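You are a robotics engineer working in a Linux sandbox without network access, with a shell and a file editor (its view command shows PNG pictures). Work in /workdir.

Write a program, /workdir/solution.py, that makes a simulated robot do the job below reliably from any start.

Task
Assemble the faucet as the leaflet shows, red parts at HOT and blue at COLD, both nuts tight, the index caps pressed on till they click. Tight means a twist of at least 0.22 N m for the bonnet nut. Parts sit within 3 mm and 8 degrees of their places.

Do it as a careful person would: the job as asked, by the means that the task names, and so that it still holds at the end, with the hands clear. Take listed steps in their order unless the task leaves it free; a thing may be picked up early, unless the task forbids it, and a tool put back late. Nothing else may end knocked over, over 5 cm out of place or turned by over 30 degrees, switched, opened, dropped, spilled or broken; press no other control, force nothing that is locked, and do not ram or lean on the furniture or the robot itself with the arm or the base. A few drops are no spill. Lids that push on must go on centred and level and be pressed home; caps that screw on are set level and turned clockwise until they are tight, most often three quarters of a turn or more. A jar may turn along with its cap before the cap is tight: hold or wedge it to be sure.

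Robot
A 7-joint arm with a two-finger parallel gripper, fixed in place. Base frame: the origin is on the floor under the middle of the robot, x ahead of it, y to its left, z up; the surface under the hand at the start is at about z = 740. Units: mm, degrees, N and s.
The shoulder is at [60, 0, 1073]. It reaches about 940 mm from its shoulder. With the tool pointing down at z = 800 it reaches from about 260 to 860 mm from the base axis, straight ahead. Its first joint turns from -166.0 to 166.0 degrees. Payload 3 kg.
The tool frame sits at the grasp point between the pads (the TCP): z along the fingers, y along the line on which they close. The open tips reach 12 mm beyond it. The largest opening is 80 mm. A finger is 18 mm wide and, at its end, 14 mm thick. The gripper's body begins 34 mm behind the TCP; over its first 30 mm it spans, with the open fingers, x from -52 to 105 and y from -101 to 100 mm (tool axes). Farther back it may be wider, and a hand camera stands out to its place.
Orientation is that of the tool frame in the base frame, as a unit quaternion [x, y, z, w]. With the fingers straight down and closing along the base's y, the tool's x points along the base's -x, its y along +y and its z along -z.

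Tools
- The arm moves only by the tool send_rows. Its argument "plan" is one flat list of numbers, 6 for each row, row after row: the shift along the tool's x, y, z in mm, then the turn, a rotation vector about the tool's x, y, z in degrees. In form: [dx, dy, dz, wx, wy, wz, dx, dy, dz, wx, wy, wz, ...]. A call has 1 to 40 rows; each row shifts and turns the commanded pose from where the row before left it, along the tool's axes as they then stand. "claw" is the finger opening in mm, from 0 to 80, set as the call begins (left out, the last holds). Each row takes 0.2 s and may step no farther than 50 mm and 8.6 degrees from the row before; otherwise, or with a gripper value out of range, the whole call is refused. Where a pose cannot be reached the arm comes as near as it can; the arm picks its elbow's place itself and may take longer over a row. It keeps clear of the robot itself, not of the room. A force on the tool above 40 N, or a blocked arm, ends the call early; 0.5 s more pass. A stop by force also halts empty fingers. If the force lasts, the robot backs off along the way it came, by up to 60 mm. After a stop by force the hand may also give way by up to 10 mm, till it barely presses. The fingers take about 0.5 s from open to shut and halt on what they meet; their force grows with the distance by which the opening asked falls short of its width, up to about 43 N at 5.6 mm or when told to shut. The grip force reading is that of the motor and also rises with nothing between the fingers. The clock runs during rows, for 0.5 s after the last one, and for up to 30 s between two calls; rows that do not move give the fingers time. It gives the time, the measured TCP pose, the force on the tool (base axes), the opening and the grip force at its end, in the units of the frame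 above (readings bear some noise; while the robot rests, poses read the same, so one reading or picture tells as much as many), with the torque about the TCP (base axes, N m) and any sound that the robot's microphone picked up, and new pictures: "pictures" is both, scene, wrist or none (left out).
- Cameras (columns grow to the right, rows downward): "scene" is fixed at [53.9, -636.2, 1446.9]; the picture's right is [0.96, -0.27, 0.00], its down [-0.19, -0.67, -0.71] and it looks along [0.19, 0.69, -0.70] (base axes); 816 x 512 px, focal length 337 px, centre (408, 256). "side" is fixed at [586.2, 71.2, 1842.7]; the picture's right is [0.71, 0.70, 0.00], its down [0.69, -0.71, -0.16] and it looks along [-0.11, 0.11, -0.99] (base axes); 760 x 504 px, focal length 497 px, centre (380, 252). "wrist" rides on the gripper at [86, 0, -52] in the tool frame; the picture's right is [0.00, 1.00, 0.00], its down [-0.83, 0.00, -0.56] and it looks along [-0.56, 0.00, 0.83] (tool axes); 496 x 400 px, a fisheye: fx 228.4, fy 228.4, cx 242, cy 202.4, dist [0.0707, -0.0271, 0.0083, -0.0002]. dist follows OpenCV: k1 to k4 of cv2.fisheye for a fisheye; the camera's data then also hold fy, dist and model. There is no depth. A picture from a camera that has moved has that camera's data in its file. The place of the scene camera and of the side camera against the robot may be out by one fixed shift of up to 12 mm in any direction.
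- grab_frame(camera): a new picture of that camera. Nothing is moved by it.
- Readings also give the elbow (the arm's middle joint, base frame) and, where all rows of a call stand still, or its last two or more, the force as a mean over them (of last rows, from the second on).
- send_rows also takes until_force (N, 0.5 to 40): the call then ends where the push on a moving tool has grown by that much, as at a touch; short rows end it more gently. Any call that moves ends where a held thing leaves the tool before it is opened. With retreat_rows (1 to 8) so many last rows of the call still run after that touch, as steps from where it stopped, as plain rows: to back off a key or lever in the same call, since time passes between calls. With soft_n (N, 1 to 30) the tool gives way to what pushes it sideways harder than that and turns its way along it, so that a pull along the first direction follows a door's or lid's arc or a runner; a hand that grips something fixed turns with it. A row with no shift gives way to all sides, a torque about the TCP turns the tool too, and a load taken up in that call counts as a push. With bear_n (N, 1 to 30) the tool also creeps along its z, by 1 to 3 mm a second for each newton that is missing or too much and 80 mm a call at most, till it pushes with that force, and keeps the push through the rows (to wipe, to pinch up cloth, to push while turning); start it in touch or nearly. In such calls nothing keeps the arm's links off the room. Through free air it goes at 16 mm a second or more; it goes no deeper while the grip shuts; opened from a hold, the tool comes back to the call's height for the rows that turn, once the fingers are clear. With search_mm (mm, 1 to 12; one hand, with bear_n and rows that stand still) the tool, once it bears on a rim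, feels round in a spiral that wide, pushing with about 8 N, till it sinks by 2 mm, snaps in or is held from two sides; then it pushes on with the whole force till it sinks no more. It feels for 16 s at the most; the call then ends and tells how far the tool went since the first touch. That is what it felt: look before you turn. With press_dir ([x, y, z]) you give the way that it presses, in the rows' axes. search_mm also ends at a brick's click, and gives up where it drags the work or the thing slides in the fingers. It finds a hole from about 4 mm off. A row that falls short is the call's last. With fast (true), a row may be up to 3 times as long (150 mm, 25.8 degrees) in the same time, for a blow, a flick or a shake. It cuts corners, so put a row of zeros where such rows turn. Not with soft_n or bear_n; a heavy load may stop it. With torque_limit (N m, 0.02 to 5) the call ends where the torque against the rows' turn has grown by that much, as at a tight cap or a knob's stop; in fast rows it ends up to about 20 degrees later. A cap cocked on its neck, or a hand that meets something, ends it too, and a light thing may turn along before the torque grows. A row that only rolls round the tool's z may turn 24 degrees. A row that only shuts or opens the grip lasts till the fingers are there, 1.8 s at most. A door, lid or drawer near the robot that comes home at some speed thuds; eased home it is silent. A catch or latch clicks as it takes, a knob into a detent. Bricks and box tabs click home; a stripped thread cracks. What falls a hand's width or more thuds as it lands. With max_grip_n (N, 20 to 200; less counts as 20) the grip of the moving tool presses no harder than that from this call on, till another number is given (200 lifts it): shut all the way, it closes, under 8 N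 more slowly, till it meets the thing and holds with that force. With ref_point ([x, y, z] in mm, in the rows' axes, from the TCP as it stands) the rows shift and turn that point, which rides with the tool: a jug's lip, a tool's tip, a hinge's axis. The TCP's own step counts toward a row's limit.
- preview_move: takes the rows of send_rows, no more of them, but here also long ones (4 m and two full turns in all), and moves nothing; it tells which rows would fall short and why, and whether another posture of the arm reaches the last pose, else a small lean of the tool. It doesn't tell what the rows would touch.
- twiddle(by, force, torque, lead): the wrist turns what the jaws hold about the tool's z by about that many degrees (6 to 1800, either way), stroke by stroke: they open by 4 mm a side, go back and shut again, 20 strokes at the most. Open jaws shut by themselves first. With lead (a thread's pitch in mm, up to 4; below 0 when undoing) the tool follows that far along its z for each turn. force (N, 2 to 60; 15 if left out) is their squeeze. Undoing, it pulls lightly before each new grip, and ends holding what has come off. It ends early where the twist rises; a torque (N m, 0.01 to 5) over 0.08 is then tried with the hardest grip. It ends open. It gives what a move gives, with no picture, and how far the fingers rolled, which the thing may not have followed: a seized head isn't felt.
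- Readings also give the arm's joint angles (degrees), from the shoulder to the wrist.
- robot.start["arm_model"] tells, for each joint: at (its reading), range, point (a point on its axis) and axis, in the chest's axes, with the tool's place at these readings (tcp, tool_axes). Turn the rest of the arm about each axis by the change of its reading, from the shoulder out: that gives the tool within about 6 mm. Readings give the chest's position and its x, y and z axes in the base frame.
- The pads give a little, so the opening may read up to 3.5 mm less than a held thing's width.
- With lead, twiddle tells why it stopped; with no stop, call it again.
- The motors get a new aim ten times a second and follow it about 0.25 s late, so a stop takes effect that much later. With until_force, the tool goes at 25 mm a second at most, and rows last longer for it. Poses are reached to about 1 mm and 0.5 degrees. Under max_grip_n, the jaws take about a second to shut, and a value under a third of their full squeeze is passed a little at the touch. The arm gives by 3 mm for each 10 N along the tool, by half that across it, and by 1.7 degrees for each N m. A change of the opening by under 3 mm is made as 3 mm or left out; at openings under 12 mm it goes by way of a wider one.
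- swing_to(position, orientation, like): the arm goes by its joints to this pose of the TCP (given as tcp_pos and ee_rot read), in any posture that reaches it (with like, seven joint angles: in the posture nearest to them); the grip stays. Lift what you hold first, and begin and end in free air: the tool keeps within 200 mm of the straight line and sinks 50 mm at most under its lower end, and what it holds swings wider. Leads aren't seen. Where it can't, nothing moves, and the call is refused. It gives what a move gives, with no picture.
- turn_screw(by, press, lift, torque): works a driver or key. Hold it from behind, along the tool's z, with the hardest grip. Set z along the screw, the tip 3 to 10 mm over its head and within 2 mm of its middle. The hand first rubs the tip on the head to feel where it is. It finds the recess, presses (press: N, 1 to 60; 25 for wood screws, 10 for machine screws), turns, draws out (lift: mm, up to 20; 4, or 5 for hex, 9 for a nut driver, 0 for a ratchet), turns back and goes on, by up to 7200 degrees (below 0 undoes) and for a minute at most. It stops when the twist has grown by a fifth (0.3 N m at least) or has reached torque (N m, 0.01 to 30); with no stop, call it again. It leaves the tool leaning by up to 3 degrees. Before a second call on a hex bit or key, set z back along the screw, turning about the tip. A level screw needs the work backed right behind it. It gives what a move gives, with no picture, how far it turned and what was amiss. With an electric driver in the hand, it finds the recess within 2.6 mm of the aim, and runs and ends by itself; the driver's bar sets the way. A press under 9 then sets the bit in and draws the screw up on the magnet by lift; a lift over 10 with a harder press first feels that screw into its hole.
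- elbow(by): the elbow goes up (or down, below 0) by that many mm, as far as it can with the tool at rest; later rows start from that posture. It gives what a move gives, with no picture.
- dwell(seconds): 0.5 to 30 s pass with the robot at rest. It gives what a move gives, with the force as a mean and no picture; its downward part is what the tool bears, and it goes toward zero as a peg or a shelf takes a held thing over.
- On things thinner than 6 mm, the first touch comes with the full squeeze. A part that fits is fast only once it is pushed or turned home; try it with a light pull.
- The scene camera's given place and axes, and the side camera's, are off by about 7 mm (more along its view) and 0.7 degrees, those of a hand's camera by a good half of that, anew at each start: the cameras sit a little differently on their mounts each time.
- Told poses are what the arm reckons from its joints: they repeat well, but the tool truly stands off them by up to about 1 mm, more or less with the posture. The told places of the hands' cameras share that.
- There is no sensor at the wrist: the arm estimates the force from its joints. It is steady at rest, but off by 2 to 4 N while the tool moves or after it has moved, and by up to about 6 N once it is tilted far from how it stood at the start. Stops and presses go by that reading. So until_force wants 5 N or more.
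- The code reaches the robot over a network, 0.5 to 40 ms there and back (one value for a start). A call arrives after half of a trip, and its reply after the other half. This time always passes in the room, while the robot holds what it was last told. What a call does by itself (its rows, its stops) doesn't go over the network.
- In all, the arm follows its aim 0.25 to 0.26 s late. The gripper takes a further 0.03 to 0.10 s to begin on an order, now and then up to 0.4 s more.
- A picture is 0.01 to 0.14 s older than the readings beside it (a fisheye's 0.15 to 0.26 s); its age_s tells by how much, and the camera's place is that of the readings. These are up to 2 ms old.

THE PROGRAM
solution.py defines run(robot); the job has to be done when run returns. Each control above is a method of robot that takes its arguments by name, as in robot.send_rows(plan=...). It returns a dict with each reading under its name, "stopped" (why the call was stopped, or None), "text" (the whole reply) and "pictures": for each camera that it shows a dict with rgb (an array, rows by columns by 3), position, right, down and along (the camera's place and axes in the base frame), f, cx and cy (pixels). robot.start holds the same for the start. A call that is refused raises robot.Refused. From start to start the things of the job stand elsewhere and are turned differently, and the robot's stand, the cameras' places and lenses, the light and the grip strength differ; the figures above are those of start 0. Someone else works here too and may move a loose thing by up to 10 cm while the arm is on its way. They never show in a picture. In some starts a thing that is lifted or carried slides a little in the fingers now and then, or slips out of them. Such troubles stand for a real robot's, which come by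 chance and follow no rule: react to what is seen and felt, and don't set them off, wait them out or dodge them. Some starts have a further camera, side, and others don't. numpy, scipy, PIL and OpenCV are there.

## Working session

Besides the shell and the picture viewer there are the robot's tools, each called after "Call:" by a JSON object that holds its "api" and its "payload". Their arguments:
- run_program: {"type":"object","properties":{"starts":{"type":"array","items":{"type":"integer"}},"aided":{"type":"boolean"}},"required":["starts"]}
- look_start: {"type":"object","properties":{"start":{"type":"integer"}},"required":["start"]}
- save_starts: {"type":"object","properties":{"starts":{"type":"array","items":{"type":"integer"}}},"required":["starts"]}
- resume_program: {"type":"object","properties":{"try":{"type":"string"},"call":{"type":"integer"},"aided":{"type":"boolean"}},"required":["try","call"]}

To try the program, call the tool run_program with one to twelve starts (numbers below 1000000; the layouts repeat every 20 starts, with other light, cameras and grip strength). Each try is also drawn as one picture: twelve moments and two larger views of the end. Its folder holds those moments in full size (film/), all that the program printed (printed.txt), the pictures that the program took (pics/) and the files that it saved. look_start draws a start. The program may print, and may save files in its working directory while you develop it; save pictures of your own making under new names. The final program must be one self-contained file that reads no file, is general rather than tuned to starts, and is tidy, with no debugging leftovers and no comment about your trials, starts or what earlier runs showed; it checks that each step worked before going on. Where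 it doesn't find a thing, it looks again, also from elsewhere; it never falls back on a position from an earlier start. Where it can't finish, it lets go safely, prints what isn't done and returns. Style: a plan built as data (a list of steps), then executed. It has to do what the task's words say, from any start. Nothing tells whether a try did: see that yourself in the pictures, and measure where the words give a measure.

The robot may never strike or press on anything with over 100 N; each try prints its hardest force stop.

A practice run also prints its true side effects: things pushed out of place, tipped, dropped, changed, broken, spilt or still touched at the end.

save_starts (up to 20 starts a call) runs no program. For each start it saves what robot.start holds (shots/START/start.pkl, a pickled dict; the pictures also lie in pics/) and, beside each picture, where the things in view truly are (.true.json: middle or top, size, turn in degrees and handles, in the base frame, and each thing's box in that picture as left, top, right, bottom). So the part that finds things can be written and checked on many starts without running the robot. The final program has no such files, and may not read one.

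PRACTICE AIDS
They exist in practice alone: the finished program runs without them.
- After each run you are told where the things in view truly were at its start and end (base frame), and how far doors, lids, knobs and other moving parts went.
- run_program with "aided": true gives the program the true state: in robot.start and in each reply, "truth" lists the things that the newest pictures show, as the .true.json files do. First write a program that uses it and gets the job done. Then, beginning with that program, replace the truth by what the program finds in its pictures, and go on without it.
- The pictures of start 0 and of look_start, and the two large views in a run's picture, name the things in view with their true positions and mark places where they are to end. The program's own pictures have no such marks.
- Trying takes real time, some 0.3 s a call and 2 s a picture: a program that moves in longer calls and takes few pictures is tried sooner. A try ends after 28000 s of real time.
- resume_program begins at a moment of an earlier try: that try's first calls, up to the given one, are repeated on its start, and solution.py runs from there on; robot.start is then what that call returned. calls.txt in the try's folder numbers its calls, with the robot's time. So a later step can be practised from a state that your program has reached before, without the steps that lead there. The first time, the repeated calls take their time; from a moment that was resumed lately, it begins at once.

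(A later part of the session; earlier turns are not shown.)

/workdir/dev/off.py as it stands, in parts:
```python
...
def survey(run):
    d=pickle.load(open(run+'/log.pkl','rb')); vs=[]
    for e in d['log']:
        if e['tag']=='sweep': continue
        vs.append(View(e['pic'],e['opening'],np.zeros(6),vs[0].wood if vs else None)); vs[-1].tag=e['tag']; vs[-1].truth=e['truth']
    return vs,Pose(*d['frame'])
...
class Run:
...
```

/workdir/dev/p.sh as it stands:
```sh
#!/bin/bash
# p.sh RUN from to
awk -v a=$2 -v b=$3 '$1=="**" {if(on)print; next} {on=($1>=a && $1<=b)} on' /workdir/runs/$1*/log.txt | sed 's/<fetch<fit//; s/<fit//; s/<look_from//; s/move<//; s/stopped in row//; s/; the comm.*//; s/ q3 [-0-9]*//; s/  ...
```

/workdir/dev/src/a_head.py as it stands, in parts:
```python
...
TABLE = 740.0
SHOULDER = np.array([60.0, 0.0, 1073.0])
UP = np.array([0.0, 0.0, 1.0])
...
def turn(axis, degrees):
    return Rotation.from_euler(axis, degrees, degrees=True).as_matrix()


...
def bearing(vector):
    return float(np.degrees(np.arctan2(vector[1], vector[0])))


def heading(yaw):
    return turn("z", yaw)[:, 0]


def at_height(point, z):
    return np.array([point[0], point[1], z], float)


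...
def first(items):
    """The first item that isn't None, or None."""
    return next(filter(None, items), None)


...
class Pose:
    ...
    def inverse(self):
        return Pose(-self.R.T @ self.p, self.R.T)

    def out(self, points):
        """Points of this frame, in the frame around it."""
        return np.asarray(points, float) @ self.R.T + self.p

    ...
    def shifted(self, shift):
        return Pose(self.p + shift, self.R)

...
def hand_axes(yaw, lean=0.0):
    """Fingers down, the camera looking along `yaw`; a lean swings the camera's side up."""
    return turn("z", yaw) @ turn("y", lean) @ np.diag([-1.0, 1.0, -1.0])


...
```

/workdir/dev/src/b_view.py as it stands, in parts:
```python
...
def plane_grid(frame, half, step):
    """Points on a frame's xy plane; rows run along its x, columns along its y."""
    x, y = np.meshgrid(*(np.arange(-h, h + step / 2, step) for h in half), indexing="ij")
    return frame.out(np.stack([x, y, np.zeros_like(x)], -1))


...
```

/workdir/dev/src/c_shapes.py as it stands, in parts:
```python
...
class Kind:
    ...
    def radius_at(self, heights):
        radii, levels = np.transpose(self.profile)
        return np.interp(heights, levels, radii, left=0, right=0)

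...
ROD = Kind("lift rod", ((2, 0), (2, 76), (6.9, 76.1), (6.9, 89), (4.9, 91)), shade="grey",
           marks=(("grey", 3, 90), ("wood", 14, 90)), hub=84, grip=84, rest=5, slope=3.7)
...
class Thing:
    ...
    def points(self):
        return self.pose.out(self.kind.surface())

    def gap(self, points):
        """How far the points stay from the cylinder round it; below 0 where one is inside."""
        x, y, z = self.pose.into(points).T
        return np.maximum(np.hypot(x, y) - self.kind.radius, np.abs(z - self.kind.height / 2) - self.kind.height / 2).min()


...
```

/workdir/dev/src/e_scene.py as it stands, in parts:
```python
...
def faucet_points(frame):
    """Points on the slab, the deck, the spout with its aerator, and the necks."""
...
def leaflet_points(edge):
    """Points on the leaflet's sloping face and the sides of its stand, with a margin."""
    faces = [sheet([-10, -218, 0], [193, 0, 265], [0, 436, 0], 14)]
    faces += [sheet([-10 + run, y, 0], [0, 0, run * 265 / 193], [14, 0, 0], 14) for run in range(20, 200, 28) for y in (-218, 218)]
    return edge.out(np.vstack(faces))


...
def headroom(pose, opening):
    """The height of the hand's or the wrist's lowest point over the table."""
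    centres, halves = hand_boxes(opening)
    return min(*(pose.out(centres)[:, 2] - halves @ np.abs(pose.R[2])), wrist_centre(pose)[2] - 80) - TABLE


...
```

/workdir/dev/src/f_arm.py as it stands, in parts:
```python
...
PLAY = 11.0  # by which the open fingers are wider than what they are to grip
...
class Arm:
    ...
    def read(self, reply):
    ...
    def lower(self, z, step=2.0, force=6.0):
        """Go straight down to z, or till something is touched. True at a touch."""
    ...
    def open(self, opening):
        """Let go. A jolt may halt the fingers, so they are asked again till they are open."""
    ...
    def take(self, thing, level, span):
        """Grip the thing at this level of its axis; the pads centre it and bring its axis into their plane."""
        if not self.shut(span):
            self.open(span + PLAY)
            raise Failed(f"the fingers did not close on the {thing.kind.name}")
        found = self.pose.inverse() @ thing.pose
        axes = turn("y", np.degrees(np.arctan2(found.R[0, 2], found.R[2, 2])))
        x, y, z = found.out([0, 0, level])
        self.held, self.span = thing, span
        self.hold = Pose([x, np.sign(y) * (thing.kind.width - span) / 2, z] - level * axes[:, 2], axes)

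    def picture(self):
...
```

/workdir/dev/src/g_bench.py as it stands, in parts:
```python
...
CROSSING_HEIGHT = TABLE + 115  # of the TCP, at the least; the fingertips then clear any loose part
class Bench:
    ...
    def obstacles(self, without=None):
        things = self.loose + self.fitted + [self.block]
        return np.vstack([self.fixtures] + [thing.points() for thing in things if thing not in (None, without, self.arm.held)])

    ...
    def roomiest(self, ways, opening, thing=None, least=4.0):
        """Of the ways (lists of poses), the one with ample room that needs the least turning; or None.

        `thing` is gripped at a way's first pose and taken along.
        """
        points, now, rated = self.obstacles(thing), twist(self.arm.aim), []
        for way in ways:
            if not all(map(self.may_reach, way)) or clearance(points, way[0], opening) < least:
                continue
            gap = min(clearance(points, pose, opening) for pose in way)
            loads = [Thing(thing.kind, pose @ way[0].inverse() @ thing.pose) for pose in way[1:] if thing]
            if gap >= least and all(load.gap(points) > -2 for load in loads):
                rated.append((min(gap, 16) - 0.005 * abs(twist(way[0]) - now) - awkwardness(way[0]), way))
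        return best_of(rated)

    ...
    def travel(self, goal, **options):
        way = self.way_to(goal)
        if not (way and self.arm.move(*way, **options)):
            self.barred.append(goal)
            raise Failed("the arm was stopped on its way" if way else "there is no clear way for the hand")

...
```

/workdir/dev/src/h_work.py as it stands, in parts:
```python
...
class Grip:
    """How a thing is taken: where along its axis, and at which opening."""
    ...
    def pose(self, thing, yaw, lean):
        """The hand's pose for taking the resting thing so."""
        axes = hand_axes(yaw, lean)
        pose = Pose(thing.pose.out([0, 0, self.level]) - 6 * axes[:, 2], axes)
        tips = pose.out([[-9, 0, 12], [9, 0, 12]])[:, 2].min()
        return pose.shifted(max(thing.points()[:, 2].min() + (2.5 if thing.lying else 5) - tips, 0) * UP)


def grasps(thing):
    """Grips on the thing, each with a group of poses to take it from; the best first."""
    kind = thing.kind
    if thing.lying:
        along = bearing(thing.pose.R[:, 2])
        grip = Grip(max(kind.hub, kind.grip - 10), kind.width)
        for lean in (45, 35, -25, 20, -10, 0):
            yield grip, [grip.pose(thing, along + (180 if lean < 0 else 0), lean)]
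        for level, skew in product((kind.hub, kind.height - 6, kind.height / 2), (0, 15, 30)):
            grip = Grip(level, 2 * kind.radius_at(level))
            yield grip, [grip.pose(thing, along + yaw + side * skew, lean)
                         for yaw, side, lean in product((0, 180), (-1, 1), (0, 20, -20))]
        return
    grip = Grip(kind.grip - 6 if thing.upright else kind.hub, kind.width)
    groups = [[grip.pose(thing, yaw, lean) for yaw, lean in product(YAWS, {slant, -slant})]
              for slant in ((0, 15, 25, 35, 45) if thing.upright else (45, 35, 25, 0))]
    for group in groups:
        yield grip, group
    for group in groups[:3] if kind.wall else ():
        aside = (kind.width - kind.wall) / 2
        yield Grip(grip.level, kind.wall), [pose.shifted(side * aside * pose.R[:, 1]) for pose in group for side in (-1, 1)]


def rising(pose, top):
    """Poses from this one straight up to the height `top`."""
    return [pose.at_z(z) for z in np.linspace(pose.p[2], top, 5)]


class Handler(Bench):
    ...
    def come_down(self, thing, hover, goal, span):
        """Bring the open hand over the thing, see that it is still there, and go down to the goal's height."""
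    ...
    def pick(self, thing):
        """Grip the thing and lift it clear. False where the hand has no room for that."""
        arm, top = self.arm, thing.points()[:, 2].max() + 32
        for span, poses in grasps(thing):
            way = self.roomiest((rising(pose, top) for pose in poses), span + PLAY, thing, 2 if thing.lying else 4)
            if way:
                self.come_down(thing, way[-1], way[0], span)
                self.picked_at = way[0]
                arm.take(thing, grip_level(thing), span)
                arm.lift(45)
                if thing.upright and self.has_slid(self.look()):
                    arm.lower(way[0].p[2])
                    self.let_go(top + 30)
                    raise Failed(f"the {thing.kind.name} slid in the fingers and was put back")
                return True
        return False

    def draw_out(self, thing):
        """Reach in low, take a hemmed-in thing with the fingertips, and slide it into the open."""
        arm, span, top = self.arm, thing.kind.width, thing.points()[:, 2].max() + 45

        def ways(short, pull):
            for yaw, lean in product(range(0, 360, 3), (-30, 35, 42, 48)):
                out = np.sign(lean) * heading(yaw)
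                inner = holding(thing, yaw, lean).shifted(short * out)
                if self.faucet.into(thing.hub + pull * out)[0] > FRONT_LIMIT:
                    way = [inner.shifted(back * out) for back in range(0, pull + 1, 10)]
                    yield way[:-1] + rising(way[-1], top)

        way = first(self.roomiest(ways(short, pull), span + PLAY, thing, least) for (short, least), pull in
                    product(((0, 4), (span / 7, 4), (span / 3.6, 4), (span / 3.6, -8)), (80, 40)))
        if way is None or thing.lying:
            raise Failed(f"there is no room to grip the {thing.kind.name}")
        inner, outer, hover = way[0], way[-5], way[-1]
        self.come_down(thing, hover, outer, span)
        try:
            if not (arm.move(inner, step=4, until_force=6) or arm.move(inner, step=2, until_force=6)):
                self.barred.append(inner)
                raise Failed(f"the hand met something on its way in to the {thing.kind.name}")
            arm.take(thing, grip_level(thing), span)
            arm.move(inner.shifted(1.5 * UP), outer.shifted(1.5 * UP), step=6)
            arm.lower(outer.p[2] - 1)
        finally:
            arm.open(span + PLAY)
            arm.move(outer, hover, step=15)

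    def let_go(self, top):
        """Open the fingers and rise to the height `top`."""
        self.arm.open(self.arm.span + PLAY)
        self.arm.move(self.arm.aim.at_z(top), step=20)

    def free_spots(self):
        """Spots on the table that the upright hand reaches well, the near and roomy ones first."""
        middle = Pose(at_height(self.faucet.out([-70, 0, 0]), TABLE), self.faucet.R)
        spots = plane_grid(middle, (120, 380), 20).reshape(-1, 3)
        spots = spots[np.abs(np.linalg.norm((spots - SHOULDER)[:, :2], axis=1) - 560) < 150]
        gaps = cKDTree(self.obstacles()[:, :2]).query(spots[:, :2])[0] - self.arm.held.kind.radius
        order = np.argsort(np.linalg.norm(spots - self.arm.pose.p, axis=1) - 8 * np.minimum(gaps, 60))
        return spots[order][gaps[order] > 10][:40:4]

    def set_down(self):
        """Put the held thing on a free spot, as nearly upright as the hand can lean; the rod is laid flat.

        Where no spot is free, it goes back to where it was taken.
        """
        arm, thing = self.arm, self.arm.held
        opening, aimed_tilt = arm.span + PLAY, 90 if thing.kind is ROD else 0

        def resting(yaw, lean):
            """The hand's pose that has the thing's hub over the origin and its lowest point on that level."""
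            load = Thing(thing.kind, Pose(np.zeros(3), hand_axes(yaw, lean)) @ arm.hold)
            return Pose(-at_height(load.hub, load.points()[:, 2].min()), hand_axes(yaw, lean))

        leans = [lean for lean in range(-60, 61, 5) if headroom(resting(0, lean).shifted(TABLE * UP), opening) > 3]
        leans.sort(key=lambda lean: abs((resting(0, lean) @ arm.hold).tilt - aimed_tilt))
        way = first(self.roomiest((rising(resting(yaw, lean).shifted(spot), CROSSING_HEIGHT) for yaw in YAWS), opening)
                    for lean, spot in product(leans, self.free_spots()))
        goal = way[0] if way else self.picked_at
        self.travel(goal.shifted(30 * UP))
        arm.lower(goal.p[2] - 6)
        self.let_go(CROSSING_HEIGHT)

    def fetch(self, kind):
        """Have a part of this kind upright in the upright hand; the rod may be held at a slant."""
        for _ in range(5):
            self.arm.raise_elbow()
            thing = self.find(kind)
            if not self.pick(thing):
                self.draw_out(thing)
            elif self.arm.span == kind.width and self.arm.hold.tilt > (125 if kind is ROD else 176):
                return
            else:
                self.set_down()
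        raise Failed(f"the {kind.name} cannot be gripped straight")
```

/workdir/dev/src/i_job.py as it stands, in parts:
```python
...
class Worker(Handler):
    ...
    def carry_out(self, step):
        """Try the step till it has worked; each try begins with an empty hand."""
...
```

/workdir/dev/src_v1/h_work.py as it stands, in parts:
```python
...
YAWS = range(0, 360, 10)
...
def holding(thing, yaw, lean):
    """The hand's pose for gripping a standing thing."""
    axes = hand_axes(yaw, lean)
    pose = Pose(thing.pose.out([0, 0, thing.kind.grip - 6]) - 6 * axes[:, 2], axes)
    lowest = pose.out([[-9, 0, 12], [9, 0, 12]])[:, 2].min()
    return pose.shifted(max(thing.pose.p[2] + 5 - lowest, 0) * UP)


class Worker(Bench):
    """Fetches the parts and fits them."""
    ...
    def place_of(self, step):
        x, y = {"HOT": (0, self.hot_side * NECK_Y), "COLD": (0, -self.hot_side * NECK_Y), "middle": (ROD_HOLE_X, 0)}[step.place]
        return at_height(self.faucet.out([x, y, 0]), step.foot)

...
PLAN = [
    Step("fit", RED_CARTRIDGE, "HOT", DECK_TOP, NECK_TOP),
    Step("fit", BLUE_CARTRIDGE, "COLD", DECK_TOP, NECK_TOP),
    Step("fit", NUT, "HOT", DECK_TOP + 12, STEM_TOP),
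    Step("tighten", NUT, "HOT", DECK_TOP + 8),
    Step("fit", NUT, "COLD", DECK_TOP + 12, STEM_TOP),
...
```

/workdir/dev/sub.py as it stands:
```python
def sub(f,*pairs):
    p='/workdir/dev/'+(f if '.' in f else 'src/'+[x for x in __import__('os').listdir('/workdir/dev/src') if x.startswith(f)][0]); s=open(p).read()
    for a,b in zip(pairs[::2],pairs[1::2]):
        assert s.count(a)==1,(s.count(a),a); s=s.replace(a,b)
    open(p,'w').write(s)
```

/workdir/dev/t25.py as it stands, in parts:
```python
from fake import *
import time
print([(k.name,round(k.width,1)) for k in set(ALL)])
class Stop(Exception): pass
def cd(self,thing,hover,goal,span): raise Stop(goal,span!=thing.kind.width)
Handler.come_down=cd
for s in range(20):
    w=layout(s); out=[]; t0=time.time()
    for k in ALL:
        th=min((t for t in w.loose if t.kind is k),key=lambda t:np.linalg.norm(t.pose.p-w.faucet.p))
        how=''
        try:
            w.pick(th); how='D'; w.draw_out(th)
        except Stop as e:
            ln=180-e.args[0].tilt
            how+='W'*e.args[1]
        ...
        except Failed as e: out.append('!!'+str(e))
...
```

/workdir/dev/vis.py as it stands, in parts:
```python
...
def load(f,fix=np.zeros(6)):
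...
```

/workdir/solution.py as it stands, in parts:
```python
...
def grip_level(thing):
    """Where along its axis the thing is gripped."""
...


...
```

```bash
cd /workdir/dev; python - <<'E'
from sub import sub
s=open('src/h_work.py').read()
a=s.index('def grasps'); b=s.index('def rising')
s=s[:a]+'''def standing_grips(thing):
    """Grips on a standing thing, each with a group of poses to take it from; the best first."""
    kind = thing.kind
    grip = Grip(kind.grip - 6 if thing.upright else kind.hub, kind.width)
    groups = [[grip.pose(thing, yaw, lean) for yaw, lean in product(YAWS, {slant, -slant})]
              for slant in ((0, 15, 25, 35, 45) if thing.upright else (45, 35, 25, 0))]
    for group in groups:
        yield grip, group
    for group in groups[:3] if kind.wall and thing.upright else ():
        aside = (kind.width - kind.wall) / 2
        yield Grip(grip.level, kind.wall), [pose.shifted(side * aside * pose.R[:, 1]) for pose in group for side in (-1, 1)]


def lying_grips(thing):
    """Likewise for a thing on its side: first the grips that can stand it up, then any that can move it."""
    kind, along = thing.kind, bearing(thing.pose.R[:, 2])
    grip = Grip(max(kind.hub, kind.grip - 10), kind.width)
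    for lean in (45, 35, -25, 20, -10, 0):
        yield grip, [grip.pose(thing, along + (180 if lean < 0 else 0), lean)]
    for skew, level in product((0, 20), (kind.hub, kind.height - 6, kind.height / 2)):
        grip = Grip(level, 2 * kind.radius_at(level))
        yield grip, [grip.pose(thing, along + yaw + side * skew, lean)
                     for yaw, side, lean in product((0, 180), (-1, 1), (0, 25, -25))]
    if kind.height + PLAY < 80:
        grip = Grip(kind.height / 2, kind.height)
        yield grip, [grip.pose(thing, along + yaw, lean).shifted(shift * heading(along + 90))
                     for yaw, shift, lean in product((-90, 90), (0, -4, 4), (0, 25, -25))]


'''+s[b:]
open('src/h_work.py','w').write(s)
sub('h','''        for span, poses in grasps(thing):
            way = self.roomiest((rising(pose, top) for pose in poses), span + PLAY, thing, 2 if thing.lying else 4)
            if way:
                self.come_down(thing, way[-1], way[0], span)
                self.picked_at = way[0]
                arm.take(thing, grip_level(thing), span)
''','''        for grip, poses in lying_grips(thing) if thing.lying else standing_grips(thing):
            way = self.roomiest((rising(pose, top) for pose in poses), grip.span + PLAY, thing, 2 if thing.lying else 4)
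            if way:
                self.come_down(thing, way[-1], way[0], grip.span)
                self.picked_at = way[0]
                arm.take(thing, grip.level, grip.span)
''','''        arm, span, top = self.arm, thing.kind.width, thing.points()[:, 2].max() + 45
''','''        arm, span, top = self.arm, thing.kind.width, thing.points()[:, 2].max() + 45
        grip = Grip(thing.kind.grip - 6 if thing.upright else thing.kind.hub, span)
''','inner = holding(thing, yaw, lean)','inner = grip.pose(thing, yaw, lean)',
'arm.take(thing, grip_level(thing), span)','arm.take(thing, grip.level, span)',
'.tilt - aimed_tilt))','.tilt - aimed_tilt) + 0.01 * abs(lean))')
sub('f','''        """Grip the thing at this level of its axis; the pads centre it and bring its axis into their plane."""''',
'''        """Grip the thing at this level of its axis. Unless they take it by its ends, the pads bring the axis into their plane."""''',
'''        found = self.pose.inverse() @ thing.pose
        axes = turn("y", np.degrees(np.arctan2(found.R[0, 2], found.R[2, 2])))
        x, y, z = found.out([0, 0, level])
        self.held, self.span = thing, span
        self.hold = Pose([x, np.sign(y) * (thing.kind.width - span) / 2, z] - level * axes[:, 2], axes)
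''','''        self.held, self.span, self.hold = thing, span, self.pose.inverse() @ thing.pose
        if abs(self.hold.R[1, 2]) < 0.7:
            axes = turn("y", np.degrees(np.arctan2(self.hold.R[0, 2], self.hold.R[2, 2])))
            x, y, z = self.hold.out([0, 0, level])
            self.hold = Pose([x, np.sign(y) * (thing.kind.radius_at(level) - span / 2), z] - level * axes[:, 2], axes)
''')
sub('g','''all(load.gap(points) > -2 for load in loads)''','''all(load.gap(points) > min(thing.gap(points), 0) - 2 for load in loads)''')
E
cat > mk.py <<'E'
"python mk.py RUN first_step [last_step]: build that resumes the plan"
from off import *
r=Run(sys.argv[1]); a=int(sys.argv[2]); b=int(sys.argv[3]) if sys.argv[3:] else 99
L=lambda x:np.asarray(x).tolist()
open('y3.py','w').write(f'''
def run(robot):
    w=Worker(robot,[s.kind for s in PLAN[{a}:] if s.action=="fit"])
    w.faucet=Pose(np.array({L(r.frame.p)}),np.array({L(r.frame.R)})); w.leaflet=Pose(np.array({L(r.leaflet.p)}),np.array({L(r.leaflet.R)}))
    w.mount=np.array({L(r.mount)}); w.wood=np.array({L(r.wood)}); w.hot_side=1
    w.fixtures=np.vstack([faucet_points(w.faucet),leaflet_points(w.leaflet)])
    w.fitted=[Thing(s.kind,Pose(w.place_of(s))) for s in PLAN[:{a}] if s.action=="fit"]
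    w.arm.open(w.arm.opening+10); w.survey(0)
    for s in PLAN[{a}:{b}]:
        if not w.carry_out(s): break
''')
os.system('python build.py y3.py log.py')
E
python t25.py | tail -20 | grep -n "!!\|D\|W"; python mk.py 031_start133 2 3
```

```text
4:3 2.1s ['bonnet nut D48 tw134', 'bonnet nut 15 tw46', 'knob 15 tw184']
13:12 2.2s ['collar W15 tw104']
14:13 2.1s ['collar W15 tw66', 'knob 15 tw74']
1429 lines
```

Call:
{"api": "resume_program", "payload": {"try": "runs/031_start133", "call": 43, "aided": true}}

```text
start 133: the program ran to its end; ended at 896 s after 435 calls; force stops 0; side effects: none; picture: runs/032_start133/film.png
truly, at the start (base frame, mm): red valve cartridge middle [274.0, 611.0, 772.0], turned -92.0 degrees; chrome collar middle [367.0, 456.0, 753.0], turned -4.0 degrees; acrylic knob middle [635.0, 321.0, 757.0], turned 171.0 degrees; blue valve cartridge middle [495.0, 590.0, 772.0], turned -98.0 degrees; chrome collar middle [471.0, 387.0, 753.0], turned 24.0 degrees; acrylic knob middle [780.0, 338.0, 757.0], turned -149.0 degrees; lift rod middle [758.0, 245.0, 790.0], turned -76.0 degrees; bonnet nut middle [250.0, 502.0, 750.0], turned -88.0 degrees; red index cap middle [569.0, 171.0, 747.0], turned -168.0 degrees; bonnet nut middle [478.0, 660.0, 750.0], turned 65.0 degrees; blue index cap middle [544.0, 315.0, 747.0], turned 59.0 degrees
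truly, at the end (base frame, mm): red valve cartridge middle [459.0, 517.0, 819.0], turned -112.0 degrees; chrome collar middle [367.0, 456.0, 753.0], turned -4.0 degrees; acrylic knob middle [635.0, 321.0, 757.0], turned 171.0 degrees; blue valve cartridge middle [348.0, 674.0, 750.0], turned 171.0 degrees; chrome collar middle [471.0, 387.0, 753.0], turned 24.0 degrees; acrylic knob middle [780.0, 338.0, 757.0], turned -149.0 degrees; lift rod middle [758.0, 245.0, 790.0], turned -76.0 degrees; bonnet nut middle [250.0, 502.0, 750.0], turned -88.0 degrees; red index cap middle [569.0, 171.0, 747.0], turned -168.0 degrees; bonnet nut middle [478.0, 659.0, 750.0], turned 64.0 degrees; blue index cap middle [544.0, 315.0, 747.0], turned 59.0 degrees; leaflet middle [724.0, 640.0, 873.0], turned -50.0 degrees
[94] fit the blue cartridge at COLD: the blue cartridge cannot be gripped straight
[178] fit the blue cartridge at COLD: the blue cartridge cannot be gripped straight
[265] fit the blue cartridge at COLD: the blue cartridge cannot be gripped straight
[349] fit the blue cartridge at COLD: the blue cartridge cannot be gripped straight
[435] fit the blue cartridge at COLD: the blue cartridge cannot be gripped straight
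```

```bash
cd /workdir/dev; ./p.sh 032_start133 8 75 170 | grep -v "^[0-9]* [0-9.]* look<\|look_at"
```

```text
8 84.5 travel<survey<find [ 224.4 636. 1027.8] tw -31 ln 0 o 28.9/0 F [ 1.4 -0.3 -1.3] Tz 0.09 
10 87.2 travel<survey<find [ 435.7 422.3 1027.4] tw -3 ln 0 o 28.9/0 F [0.2 0.8 0.3] Tz -0.04 
12 90.6 travel<survey<find [ 645.8 209.1 1027.1] tw 25 ln 0 o 28.9/0 F [0.5 1. 0.1] Tz -0.11 
20 110.1 travel<come_down<pick [490.5 631.4 791.1] tw 61 ln 0 o 19.0/0 F [ 0.9 0.1 -0.6] Tz -0.14 
22 113.2 lower<come_down<pick [490.2 630.9 755.9] tw 61 ln 0 o 19.0/0 F [ 1.3 0.7 -0.3] Tz 0.13 
23 114.5 shut<take<pick [490.2 630.8 755.8] tw 61 ln 0 o 7.1/33 F [ 1.2 0.8 -0.2] Tz 0.13 
24 115.6 lift<pick [490.3 630.9 800.2] tw 61 ln 0 o 7.1/33 F [ 0.8 0.2 -1. ] Tz -0.05 held blue cartridge off [ 6.2 -0.2 -9.1] tilt 72/-18 
25 118.8 travel<set_down [349.8 657.4 801. ] tw 14 ln 35 o 7.1/34 F [0. 0.1 1.2] Tz -0.01 held blue cartridge off [ 5.8 0.8 -8.7] tilt 37/-18 
26 123.0 lower<set_down [349.3 656.9 771.4] tw 14 ln 35 o 7.1/33 F [0.9 0.4 3.1] Tz 0.13 held blue cartridge off [ 6.3 0.3 -8.6] tilt 38/-17 18: touch
27 124.3 open<let_go<set_down [349.3 656.9 771.3] tw 14 ln 35 o 19.0/0 F [0.9 0.9 1.9] Tz 0.13 
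28 125.8 let_go<set_down [349.1 656.9 854.9] tw 14 ln 35 o 19.0/0 F [-0.1 0.6 1. ] Tz -0.02 
35 140.6 travel<come_down<pick [350.1 679.5 791.8] tw 15 ln 0 o 19.0/0 F [-0.4 2.4 0.3] Tz -0.04 
37 143.7 lower<come_down<pick [349.6 679.2 755.5] tw 14 ln 0 o 19.0/0 F [-0.1 0.5 0.6] Tz 0.06 
38 145.0 shut<take<pick [349.6 679.1 755.5] tw 14 ln 0 o 6.8/33 F [-0.2 0.5 0.5] Tz 0.05 
39 146.1 lift<pick [349.1 678.8 799.7] tw 14 ln 0 o 6.8/34 F [ 0.5 0.8 -0.8] Tz -0.05 held blue cartridge off [ 1.7 0.6 -0.3] tilt 91/1 
40 148.9 travel<set_down [349.9 662.6 806.8] tw 14 ln 40 o 6.8/33 F [-0.5 1.9 1.3] Tz -0.01 held blue cartridge off [0.7 0.4 0.5] tilt 51/1 
41 153.1 lower<set_down [349.7 663. 777.2] tw 14 ln 40 o 6.8/33 F [-0.4 1.8 1.3] Tz 0.06 held blue cartridge off [ 0.6 0.2 -0.1] tilt 52/2 18: touch
42 154.4 open<let_go<set_down [350.6 662.5 777. ] tw 14 ln 40 o 18.7/0 F [0.5 1.4 1.8] Tz 0.11 
43 155.8 let_go<set_down [350. 661.6 854.6] tw 14 ln 40 o 18.7/0 F [-1. 0.5 2.5] Tz -0.04 
52 172.9 travel<come_down<pick [351.9 683.8 791.5] tw 13 ln 0 o 18.7/0 F [ 1.4 1.7 -0.6] Tz -0.05 
54 176.0 lower<come_down<pick [351.4 683.8 755.1] tw 13 ln 0 o 18.7/0 F [-0.1 1.1 1.2] Tz -0.01 
55 177.3 shut<take<pick [351.4 683.8 755. ] tw 13 ln 0 o 6.8/33 F [0.1 1. 1.3] Tz -0.02 
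56 178.4 lift<pick [352.1 683.8 800.4] tw 13 ln 0 o 6.8/33 F [0.1 0.6 0.7] Tz -0.04 held blue cartridge off [ 2.5 0.4 -0.1] tilt 90/-0 
57 181.4 travel<set_down [349.9 662.9 806.6] tw 14 ln 40 o 6.8/33 F [-0.3 1.3 0.7] Tz -0.04 held blue cartridge off [2.3 0.2 0.1] tilt 50/-0 
58 185.5 lower<set_down [350.2 662.2 777.4] tw 14 ln 40 o 6.8/33 F [0.3 0.4 0.9] Tz 0.02 held blue cartridge off [1.7 0.6 0.4] tilt 51/1 18: touch
59 186.8 open<let_go<set_down [350.2 662.2 777.4] tw 14 ln 40 o 19.0/0 F [0.5 0.4 0. ] Tz 0.04 
60 188.1 let_go<set_down [349.6 661.7 855. ] tw 13 ln 40 o 19.0/0 F [-0.7 0.8 1.3] Tz -0.26 
69 204.4 travel<come_down<pick [353.3 682.7 790.6] tw 14 ln 0 o 19.0/0 F [0. 0.7 0.3] Tz -0.14 
71 207.5 lower<come_down<pick [353. 682.6 755.6] tw 14 ln 0 o 19.0/0 F [-0.6 2.2 -1.3] Tz -0.08 
72 208.8 shut<take<pick [353. 682.6 755.5] tw 14 ln 0 o 6.8/33 F [-0.5 2.1 -1.1] Tz -0.07 
73 209.9 lift<pick [352.9 682.7 799.6] tw 14 ln 0 o 6.8/33 F [-0.5 -0.2 -1.4] Tz -0.06 held blue cartridge off [ 1.5 0.4 -0.4] tilt 90/-0 
74 212.7 travel<set_down [350.5 662.2 807.7] tw 14 ln 40 o 6.8/33 F [0.7 1.4 2. ] Tz -0.11 held blue cartridge off [1.2 0.9 0. ] tilt 50/-0 
75 216.9 lower<set_down [350.6 662.6 777.5] tw 14 ln 40 o 6.8/33 F [ 0. -0.7 3.1] Tz -0.24 held blue cartridge off [ 1.2 -0. -0.3] tilt 51/1 18: touch
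```

```bash
cd /workdir/dev; python - <<'E'
from sub import sub
s=open('src/h_work.py').read()
a=s.index('    def free_spots'); b=s.index('    def fetch')
s=s[:a]+'''    def free_spots(self):
        """Spots on the table in the middle of the arm's reach, the roomy and near ones first."""
        middle = Pose(at_height(self.faucet.out([-50, 0, 0]), TABLE), self.faucet.R)
        spots = plane_grid(middle, (140, 420), 20).reshape(-1, 3)
        gaps = cKDTree(self.obstacles()[:, :2]).query(spots[:, :2])[0] - self.arm.held.kind.radius
        stretch = np.abs(np.linalg.norm((spots - SHOULDER)[:, :2], axis=1) - 520)
        order = np.argsort(np.linalg.norm(spots - self.arm.pose.p, axis=1) + 6 * np.maximum(stretch, 60) - 8 * np.minimum(gaps, 80))
        return spots[order][gaps[order] > 10][:40:4]

    def set_down(self):
        """Put the held thing on a free spot: upright if the hand can lean that far, else flat.

        Where no spot is free, it goes back to where it was taken.
        """
        arm, kind, opening = self.arm, self.arm.held.kind, self.arm.span + PLAY

        def resting(yaw, lean):
            """The hand's pose that has the thing's hub over the origin and its lowest point on that level."""
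            load = Thing(kind, Pose(np.zeros(3), hand_axes(yaw, lean)) @ arm.hold)
            return Pose(-at_height(load.hub, load.points()[:, 2].min()), hand_axes(yaw, lean))

        def miss(lean):
            tilt = (resting(0, lean) @ arm.hold).tilt
            stands = kind is not ROD and tilt < 0.7 * np.degrees(np.arctan2(kind.radius, kind.hub))
            return (tilt if stands else 90 + abs(tilt - 90)) + 0.01 * abs(lean)

        leans = [lean for lean in range(-60, 61, 5) if headroom(resting(0, lean).shifted(TABLE * UP), opening) > 3]
        way = first(self.roomiest((rising(resting(yaw, lean).shifted(spot), CROSSING_HEIGHT) for yaw in YAWS), opening)
                    for lean, spot in product(sorted(leans, key=miss), self.free_spots()))
        goal = way[0] if way else self.picked_at
        self.travel(goal.shifted(30 * UP))
        arm.lower(goal.p[2] - 6)
        self.let_go(CROSSING_HEIGHT)

'''+s[b:]
open('src/h_work.py','w').write(s)
E
python mk.py 031_start133 2 3
```

```text
1432 lines
```

Call:
{"api": "resume_program", "payload": {"try": "runs/031_start133", "call": 43, "aided": true}}

```text
start 133: the program ran to its end; ended at 298 s after 128 calls; force stops 0; side effects: none; picture: runs/033_start133/film.png
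truly, at the start (base frame, mm): red valve cartridge middle [274.0, 611.0, 772.0], turned -92.0 degrees; chrome collar middle [367.0, 456.0, 753.0], turned -4.0 degrees; acrylic knob middle [635.0, 321.0, 757.0], turned 171.0 degrees; blue valve cartridge middle [495.0, 590.0, 772.0], turned -98.0 degrees; chrome collar middle [471.0, 387.0, 753.0], turned 24.0 degrees; acrylic knob middle [780.0, 338.0, 757.0], turned -149.0 degrees; lift rod middle [758.0, 245.0, 790.0], turned -76.0 degrees; bonnet nut middle [250.0, 502.0, 750.0], turned -88.0 degrees; red index cap middle [569.0, 171.0, 747.0], turned -168.0 degrees; bonnet nut middle [478.0, 660.0, 750.0], turned 65.0 degrees; blue index cap middle [544.0, 315.0, 747.0], turned 59.0 degrees
truly, at the end (base frame, mm): red valve cartridge middle [459.0, 517.0, 819.0], turned -112.0 degrees; chrome collar middle [367.0, 456.0, 753.0], turned -4.0 degrees; acrylic knob middle [635.0, 321.0, 757.0], turned 171.0 degrees; blue valve cartridge middle [531.0, 445.0, 819.0], turned -45.0 degrees; chrome collar middle [471.0, 387.0, 753.0], turned 24.0 degrees; acrylic knob middle [780.0, 338.0, 757.0], turned -149.0 degrees; lift rod middle [758.0, 245.0, 790.0], turned -76.0 degrees; bonnet nut middle [250.0, 502.0, 750.0], turned -88.0 degrees; red index cap middle [569.0, 171.0, 747.0], turned -168.0 degrees; bonnet nut middle [478.0, 660.0, 750.0], turned 65.0 degrees; blue index cap middle [544.0, 315.0, 747.0], turned 59.0 degrees; leaflet middle [724.0, 640.0, 873.0], turned -50.0 degrees; rod block middle [756.0, 245.0, 755.0], turned -76.0 degrees
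[19] fit the blue cartridge at COLD: there is no room to grip the blue cartridge
[47] SLIDE move<lower<set_down held blue cartridge off [ 1.6  0.4 -0.4] tilt 89/4 was [1.5 0.4 0.5] 0
[96] SLIDE move<lower<set_down held blue cartridge off [ 2.4 -0.4  0.2] tilt 88/3 was [ 1.5 -0.1  1.3] -0
[98] fit the blue cartridge at COLD: the blue cartridge cannot be gripped straight
```

```bash
cd /workdir/dev; ./p.sh 033_start133 20 120 170 | grep -v "^[0-9]* [0-9.]* look<\|look_at\|let_go\|come_down"
```

```text
29 123.6 shut<take<pick [492.7 611.9 756.5] tw 42 ln 0 o 18.0/33 F [ 1. 1.4 -0.9] Tz 0.07 
30 124.8 lift<pick [493. 611.9 800.9] tw 42 ln 0 o 18.0/33 F [0.8 1.4 0.3] Tz 0.13 held blue cartridge off [ 3.8 0.1 -10.1] tilt 71/-19 
31 128.5 travel<set_down [431. 276.1 786.7] tw 54 ln 0 o 18.0/34 F [ 0.4 1.5 -0.3] Tz -0.20 held blue cartridge off [ 4.1 -0.1 -9.2] tilt 71/-19 
32 132.5 lower<set_down [430.8 276.7 756.2] tw 54 ln 0 o 18.0/33 F [0.4 1. 0.2] Tz -0.19 held blue cartridge off [ 3.7 -0.3 -9.8] tilt 71/-19 17: touch
44 152.0 shut<take<pick [430.2 307.4 756.8] tw 51 ln 20 o 6.8/33 F [-0.9 2.4 -1.6] Tz 0.25 
45 153.1 lift<pick [430. 308.4 802.2] tw 51 ln 20 o 6.8/33 F [ 0. 1.2 -1.7] Tz -0.04 held blue cartridge off [1.8 0.2 0.5] tilt 90/-0 
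46 155.8 travel<set_down [416.1 302.2 790.2] tw 80 ln 15 o 6.8/33 F [-0.8 0.6 1.1] Tz 0.02 held blue cartridge off [1.5 0.4 0.5] tilt 85/0 
47 159.9 lower<set_down [416.2 303.2 757.3] tw 79 ln 15 o 6.8/33 F [-0.1 0.2 4.4] Tz 0.08 held blue cartridge off [ 1.6 0.4 -0.4] tilt 89/4 
59 179.0 shut<take<pick [415.2 304.4 757.2] tw 79 ln 20 o 6.8/33 F [-0.3 1.3 -0.2] Tz -0.04 
60 180.1 lift<pick [414.9 303.9 802.2] tw 79 ln 20 o 6.8/33 F [-0.1 0.6 -1.3] Tz 0.01 held blue cartridge off [1.7 0.1 1.1] tilt 90/-0 
61 183.6 travel<set_down [429.5 282.7 816.2] tw 72 ln 45 o 6.8/33 F [-0.3 1.8 1.1] Tz -0.06 held blue cartridge off [0.9 0.7 1.1] tilt 26/1 
62 187.5 lower<set_down [429.2 283.1 786.9] tw 72 ln 45 o 6.8/33 F [-0.9 1.9 2.5] Tz 0.07 held blue cartridge off [1.7 0.5 1.3] tilt 26/1 17: touch
76 209.1 shut<take<pick [414.9 323.2 757.1] tw 67 ln 20 o 6.8/32 F [-1.3 1.3 -1.2] Tz 0.01 
77 210.2 lift<pick [414.8 323. 801.9] tw 67 ln 20 o 6.8/33 F [-1.1 0.6 -1.5] Tz 0.00 held blue cartridge off [ 1. -0.4 0.7] tilt 90/0 
78 213.7 travel<set_down [429.2 283. 816.6] tw 72 ln 45 o 6.8/34 F [-1.2 1.4 2.5] Tz -0.13 held blue cartridge off [1.3 0.4 1.2] tilt 25/-0 
79 217.6 lower<set_down [428.9 283.1 787.1] tw 72 ln 45 o 6.8/34 F [0.7 1.4 3.4] Tz -0.22 held blue cartridge off [1.8 0.1 1.4] tilt 25/-0 17: touch
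93 239.3 shut<take<pick [413.8 322. 756.9] tw 67 ln 20 o 6.8/33 F [-0.3 1.7 -0.6] Tz 0.00 
94 240.4 lift<pick [413.9 321.8 802.1] tw 67 ln 20 o 6.8/33 F [0.2 0.8 0. ] Tz -0.24 held blue cartridge off [ 1.5 -0.3 0.2] tilt 90/0 
95 242.7 travel<set_down [416.3 301.6 791.2] tw 80 ln 15 o 6.8/33 F [-0.1 0. 0.1] Tz -0.18 held blue cartridge off [ 1.5 -0.1 1.3] tilt 84/-0 
96 246.8 lower<set_down [415.7 302.9 757.8] tw 80 ln 15 o 6.8/33 F [-2. 0.9 4.2] Tz 0.03 held blue cartridge off [ 2.4 -0.4 0.2] tilt 88/3 
** fit the blue cartridge at COLD: the blue cartridge cannot be gripped straight
108 265.9 shut<take<pick [415.3 304. 757.7] tw 79 ln 20 o 6.8/34 F [-0.9 0.7 -0.2] Tz 0.09 
109 267.0 lift<pick [415.1 303.9 802.5] tw 79 ln 20 o 6.8/33 F [-0.3 0.3 -1.5] Tz -0.14 held blue cartridge off [ 0.8 -0.1 1.7] tilt 86/-4 
110 270.7 travel<set_down [428.2 281.9 815.9] tw 73 ln 45 o 6.8/33 F [-1.7 1.4 2.1] Tz 0.02 held blue cartridge off [ 0.7 -0.3 2.3] tilt 21/-4 
111 274.5 lower<set_down [429.1 282.1 787.8] tw 73 ln 45 o 6.8/33 F [0.4 1. 1.3] Tz 0.10 held blue cartridge off [ 0.8 -0.3 2.1] tilt 22/-3 16: touch
119 286.7 shut<take<pick [431.6 273. 791.1] tw 74 ln 0 o 7.1/33 F [-0.3 1. 0.2] Tz -0.01 
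120 287.8 lift<pick [431.2 273.4 835.5] tw 74 ln 0 o 7.1/33 F [ 0.3 0.7 -0.2] Tz -0.06 held blue cartridge off [ 0.3 -0. 0.4] tilt 0/-0 
```

```bash
cd /workdir; ls; ls dev dev/src runs | head -120; wc -l dev/src/*.py
```

```text
dev
pics
runs
shots
solution.py
start0
dev:
ba.py
build.py
chk.py
crop.py
e.py
e1.py
e10.py
e2.py
e3.py
e4.py
e5.py
e6.py
e7.py
e8.py
e9.py
fake.py
fallen.py
fix10.npy
fix10b.npy
fix10c.npy
inject.py
lib.py
log.py
logq.py
m0.png
m1.png
meas.py
meas2.py
mk.py
mont.py
off.py
p.sh
src
src_v1
sub.py
t1.py
t10.py
t11.py
t12.py
t13.py
t14.py
t15.py
t16.py
t17.py
t18.py
t19.py
t2.py
t20.py
t21.py
t22.py
t23.py
t24.py
t25.py
t26.py
t27.py
t28.py
t29.py
t3.py
t30.py
t31.py
t32.py
t33.py
t34.py
t35.py
t36.py
t37.py
t38.py
t39.py
t4.py
t5.py
t6.py
t7.py
t8.py
t9.py
tab.py
truth.py
v.png
v2.png
vis.py
x1.py
x2.py
x3.py
x4.py
x5.py
y1.py
y2.py
y3.py

dev/src:
a_head.py
b_view.py
c_shapes.py
d_faucet.py
e_scene.py
f_arm.py
g_bench.py
h_work.py
i_job.py

runs:
002_start1
003_start1
004_start10
005_start10
006_start10
007_start10
008_start10
009_start10
010_start10
011_start10
012_start10
013_start10
014_start10
015_start0
015_start14
015_start18
015_start3
015_start6
  125 dev/src/a_head.py
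  129 dev/src/b_view.py
  231 dev/src/c_shapes.py
   97 dev/src/d_faucet.py
   59 dev/src/e_scene.py
  148 dev/src/f_arm.py
  221 dev/src/g_bench.py
  170 dev/src/h_work.py
  181 dev/src/i_job.py
 1361 total
```

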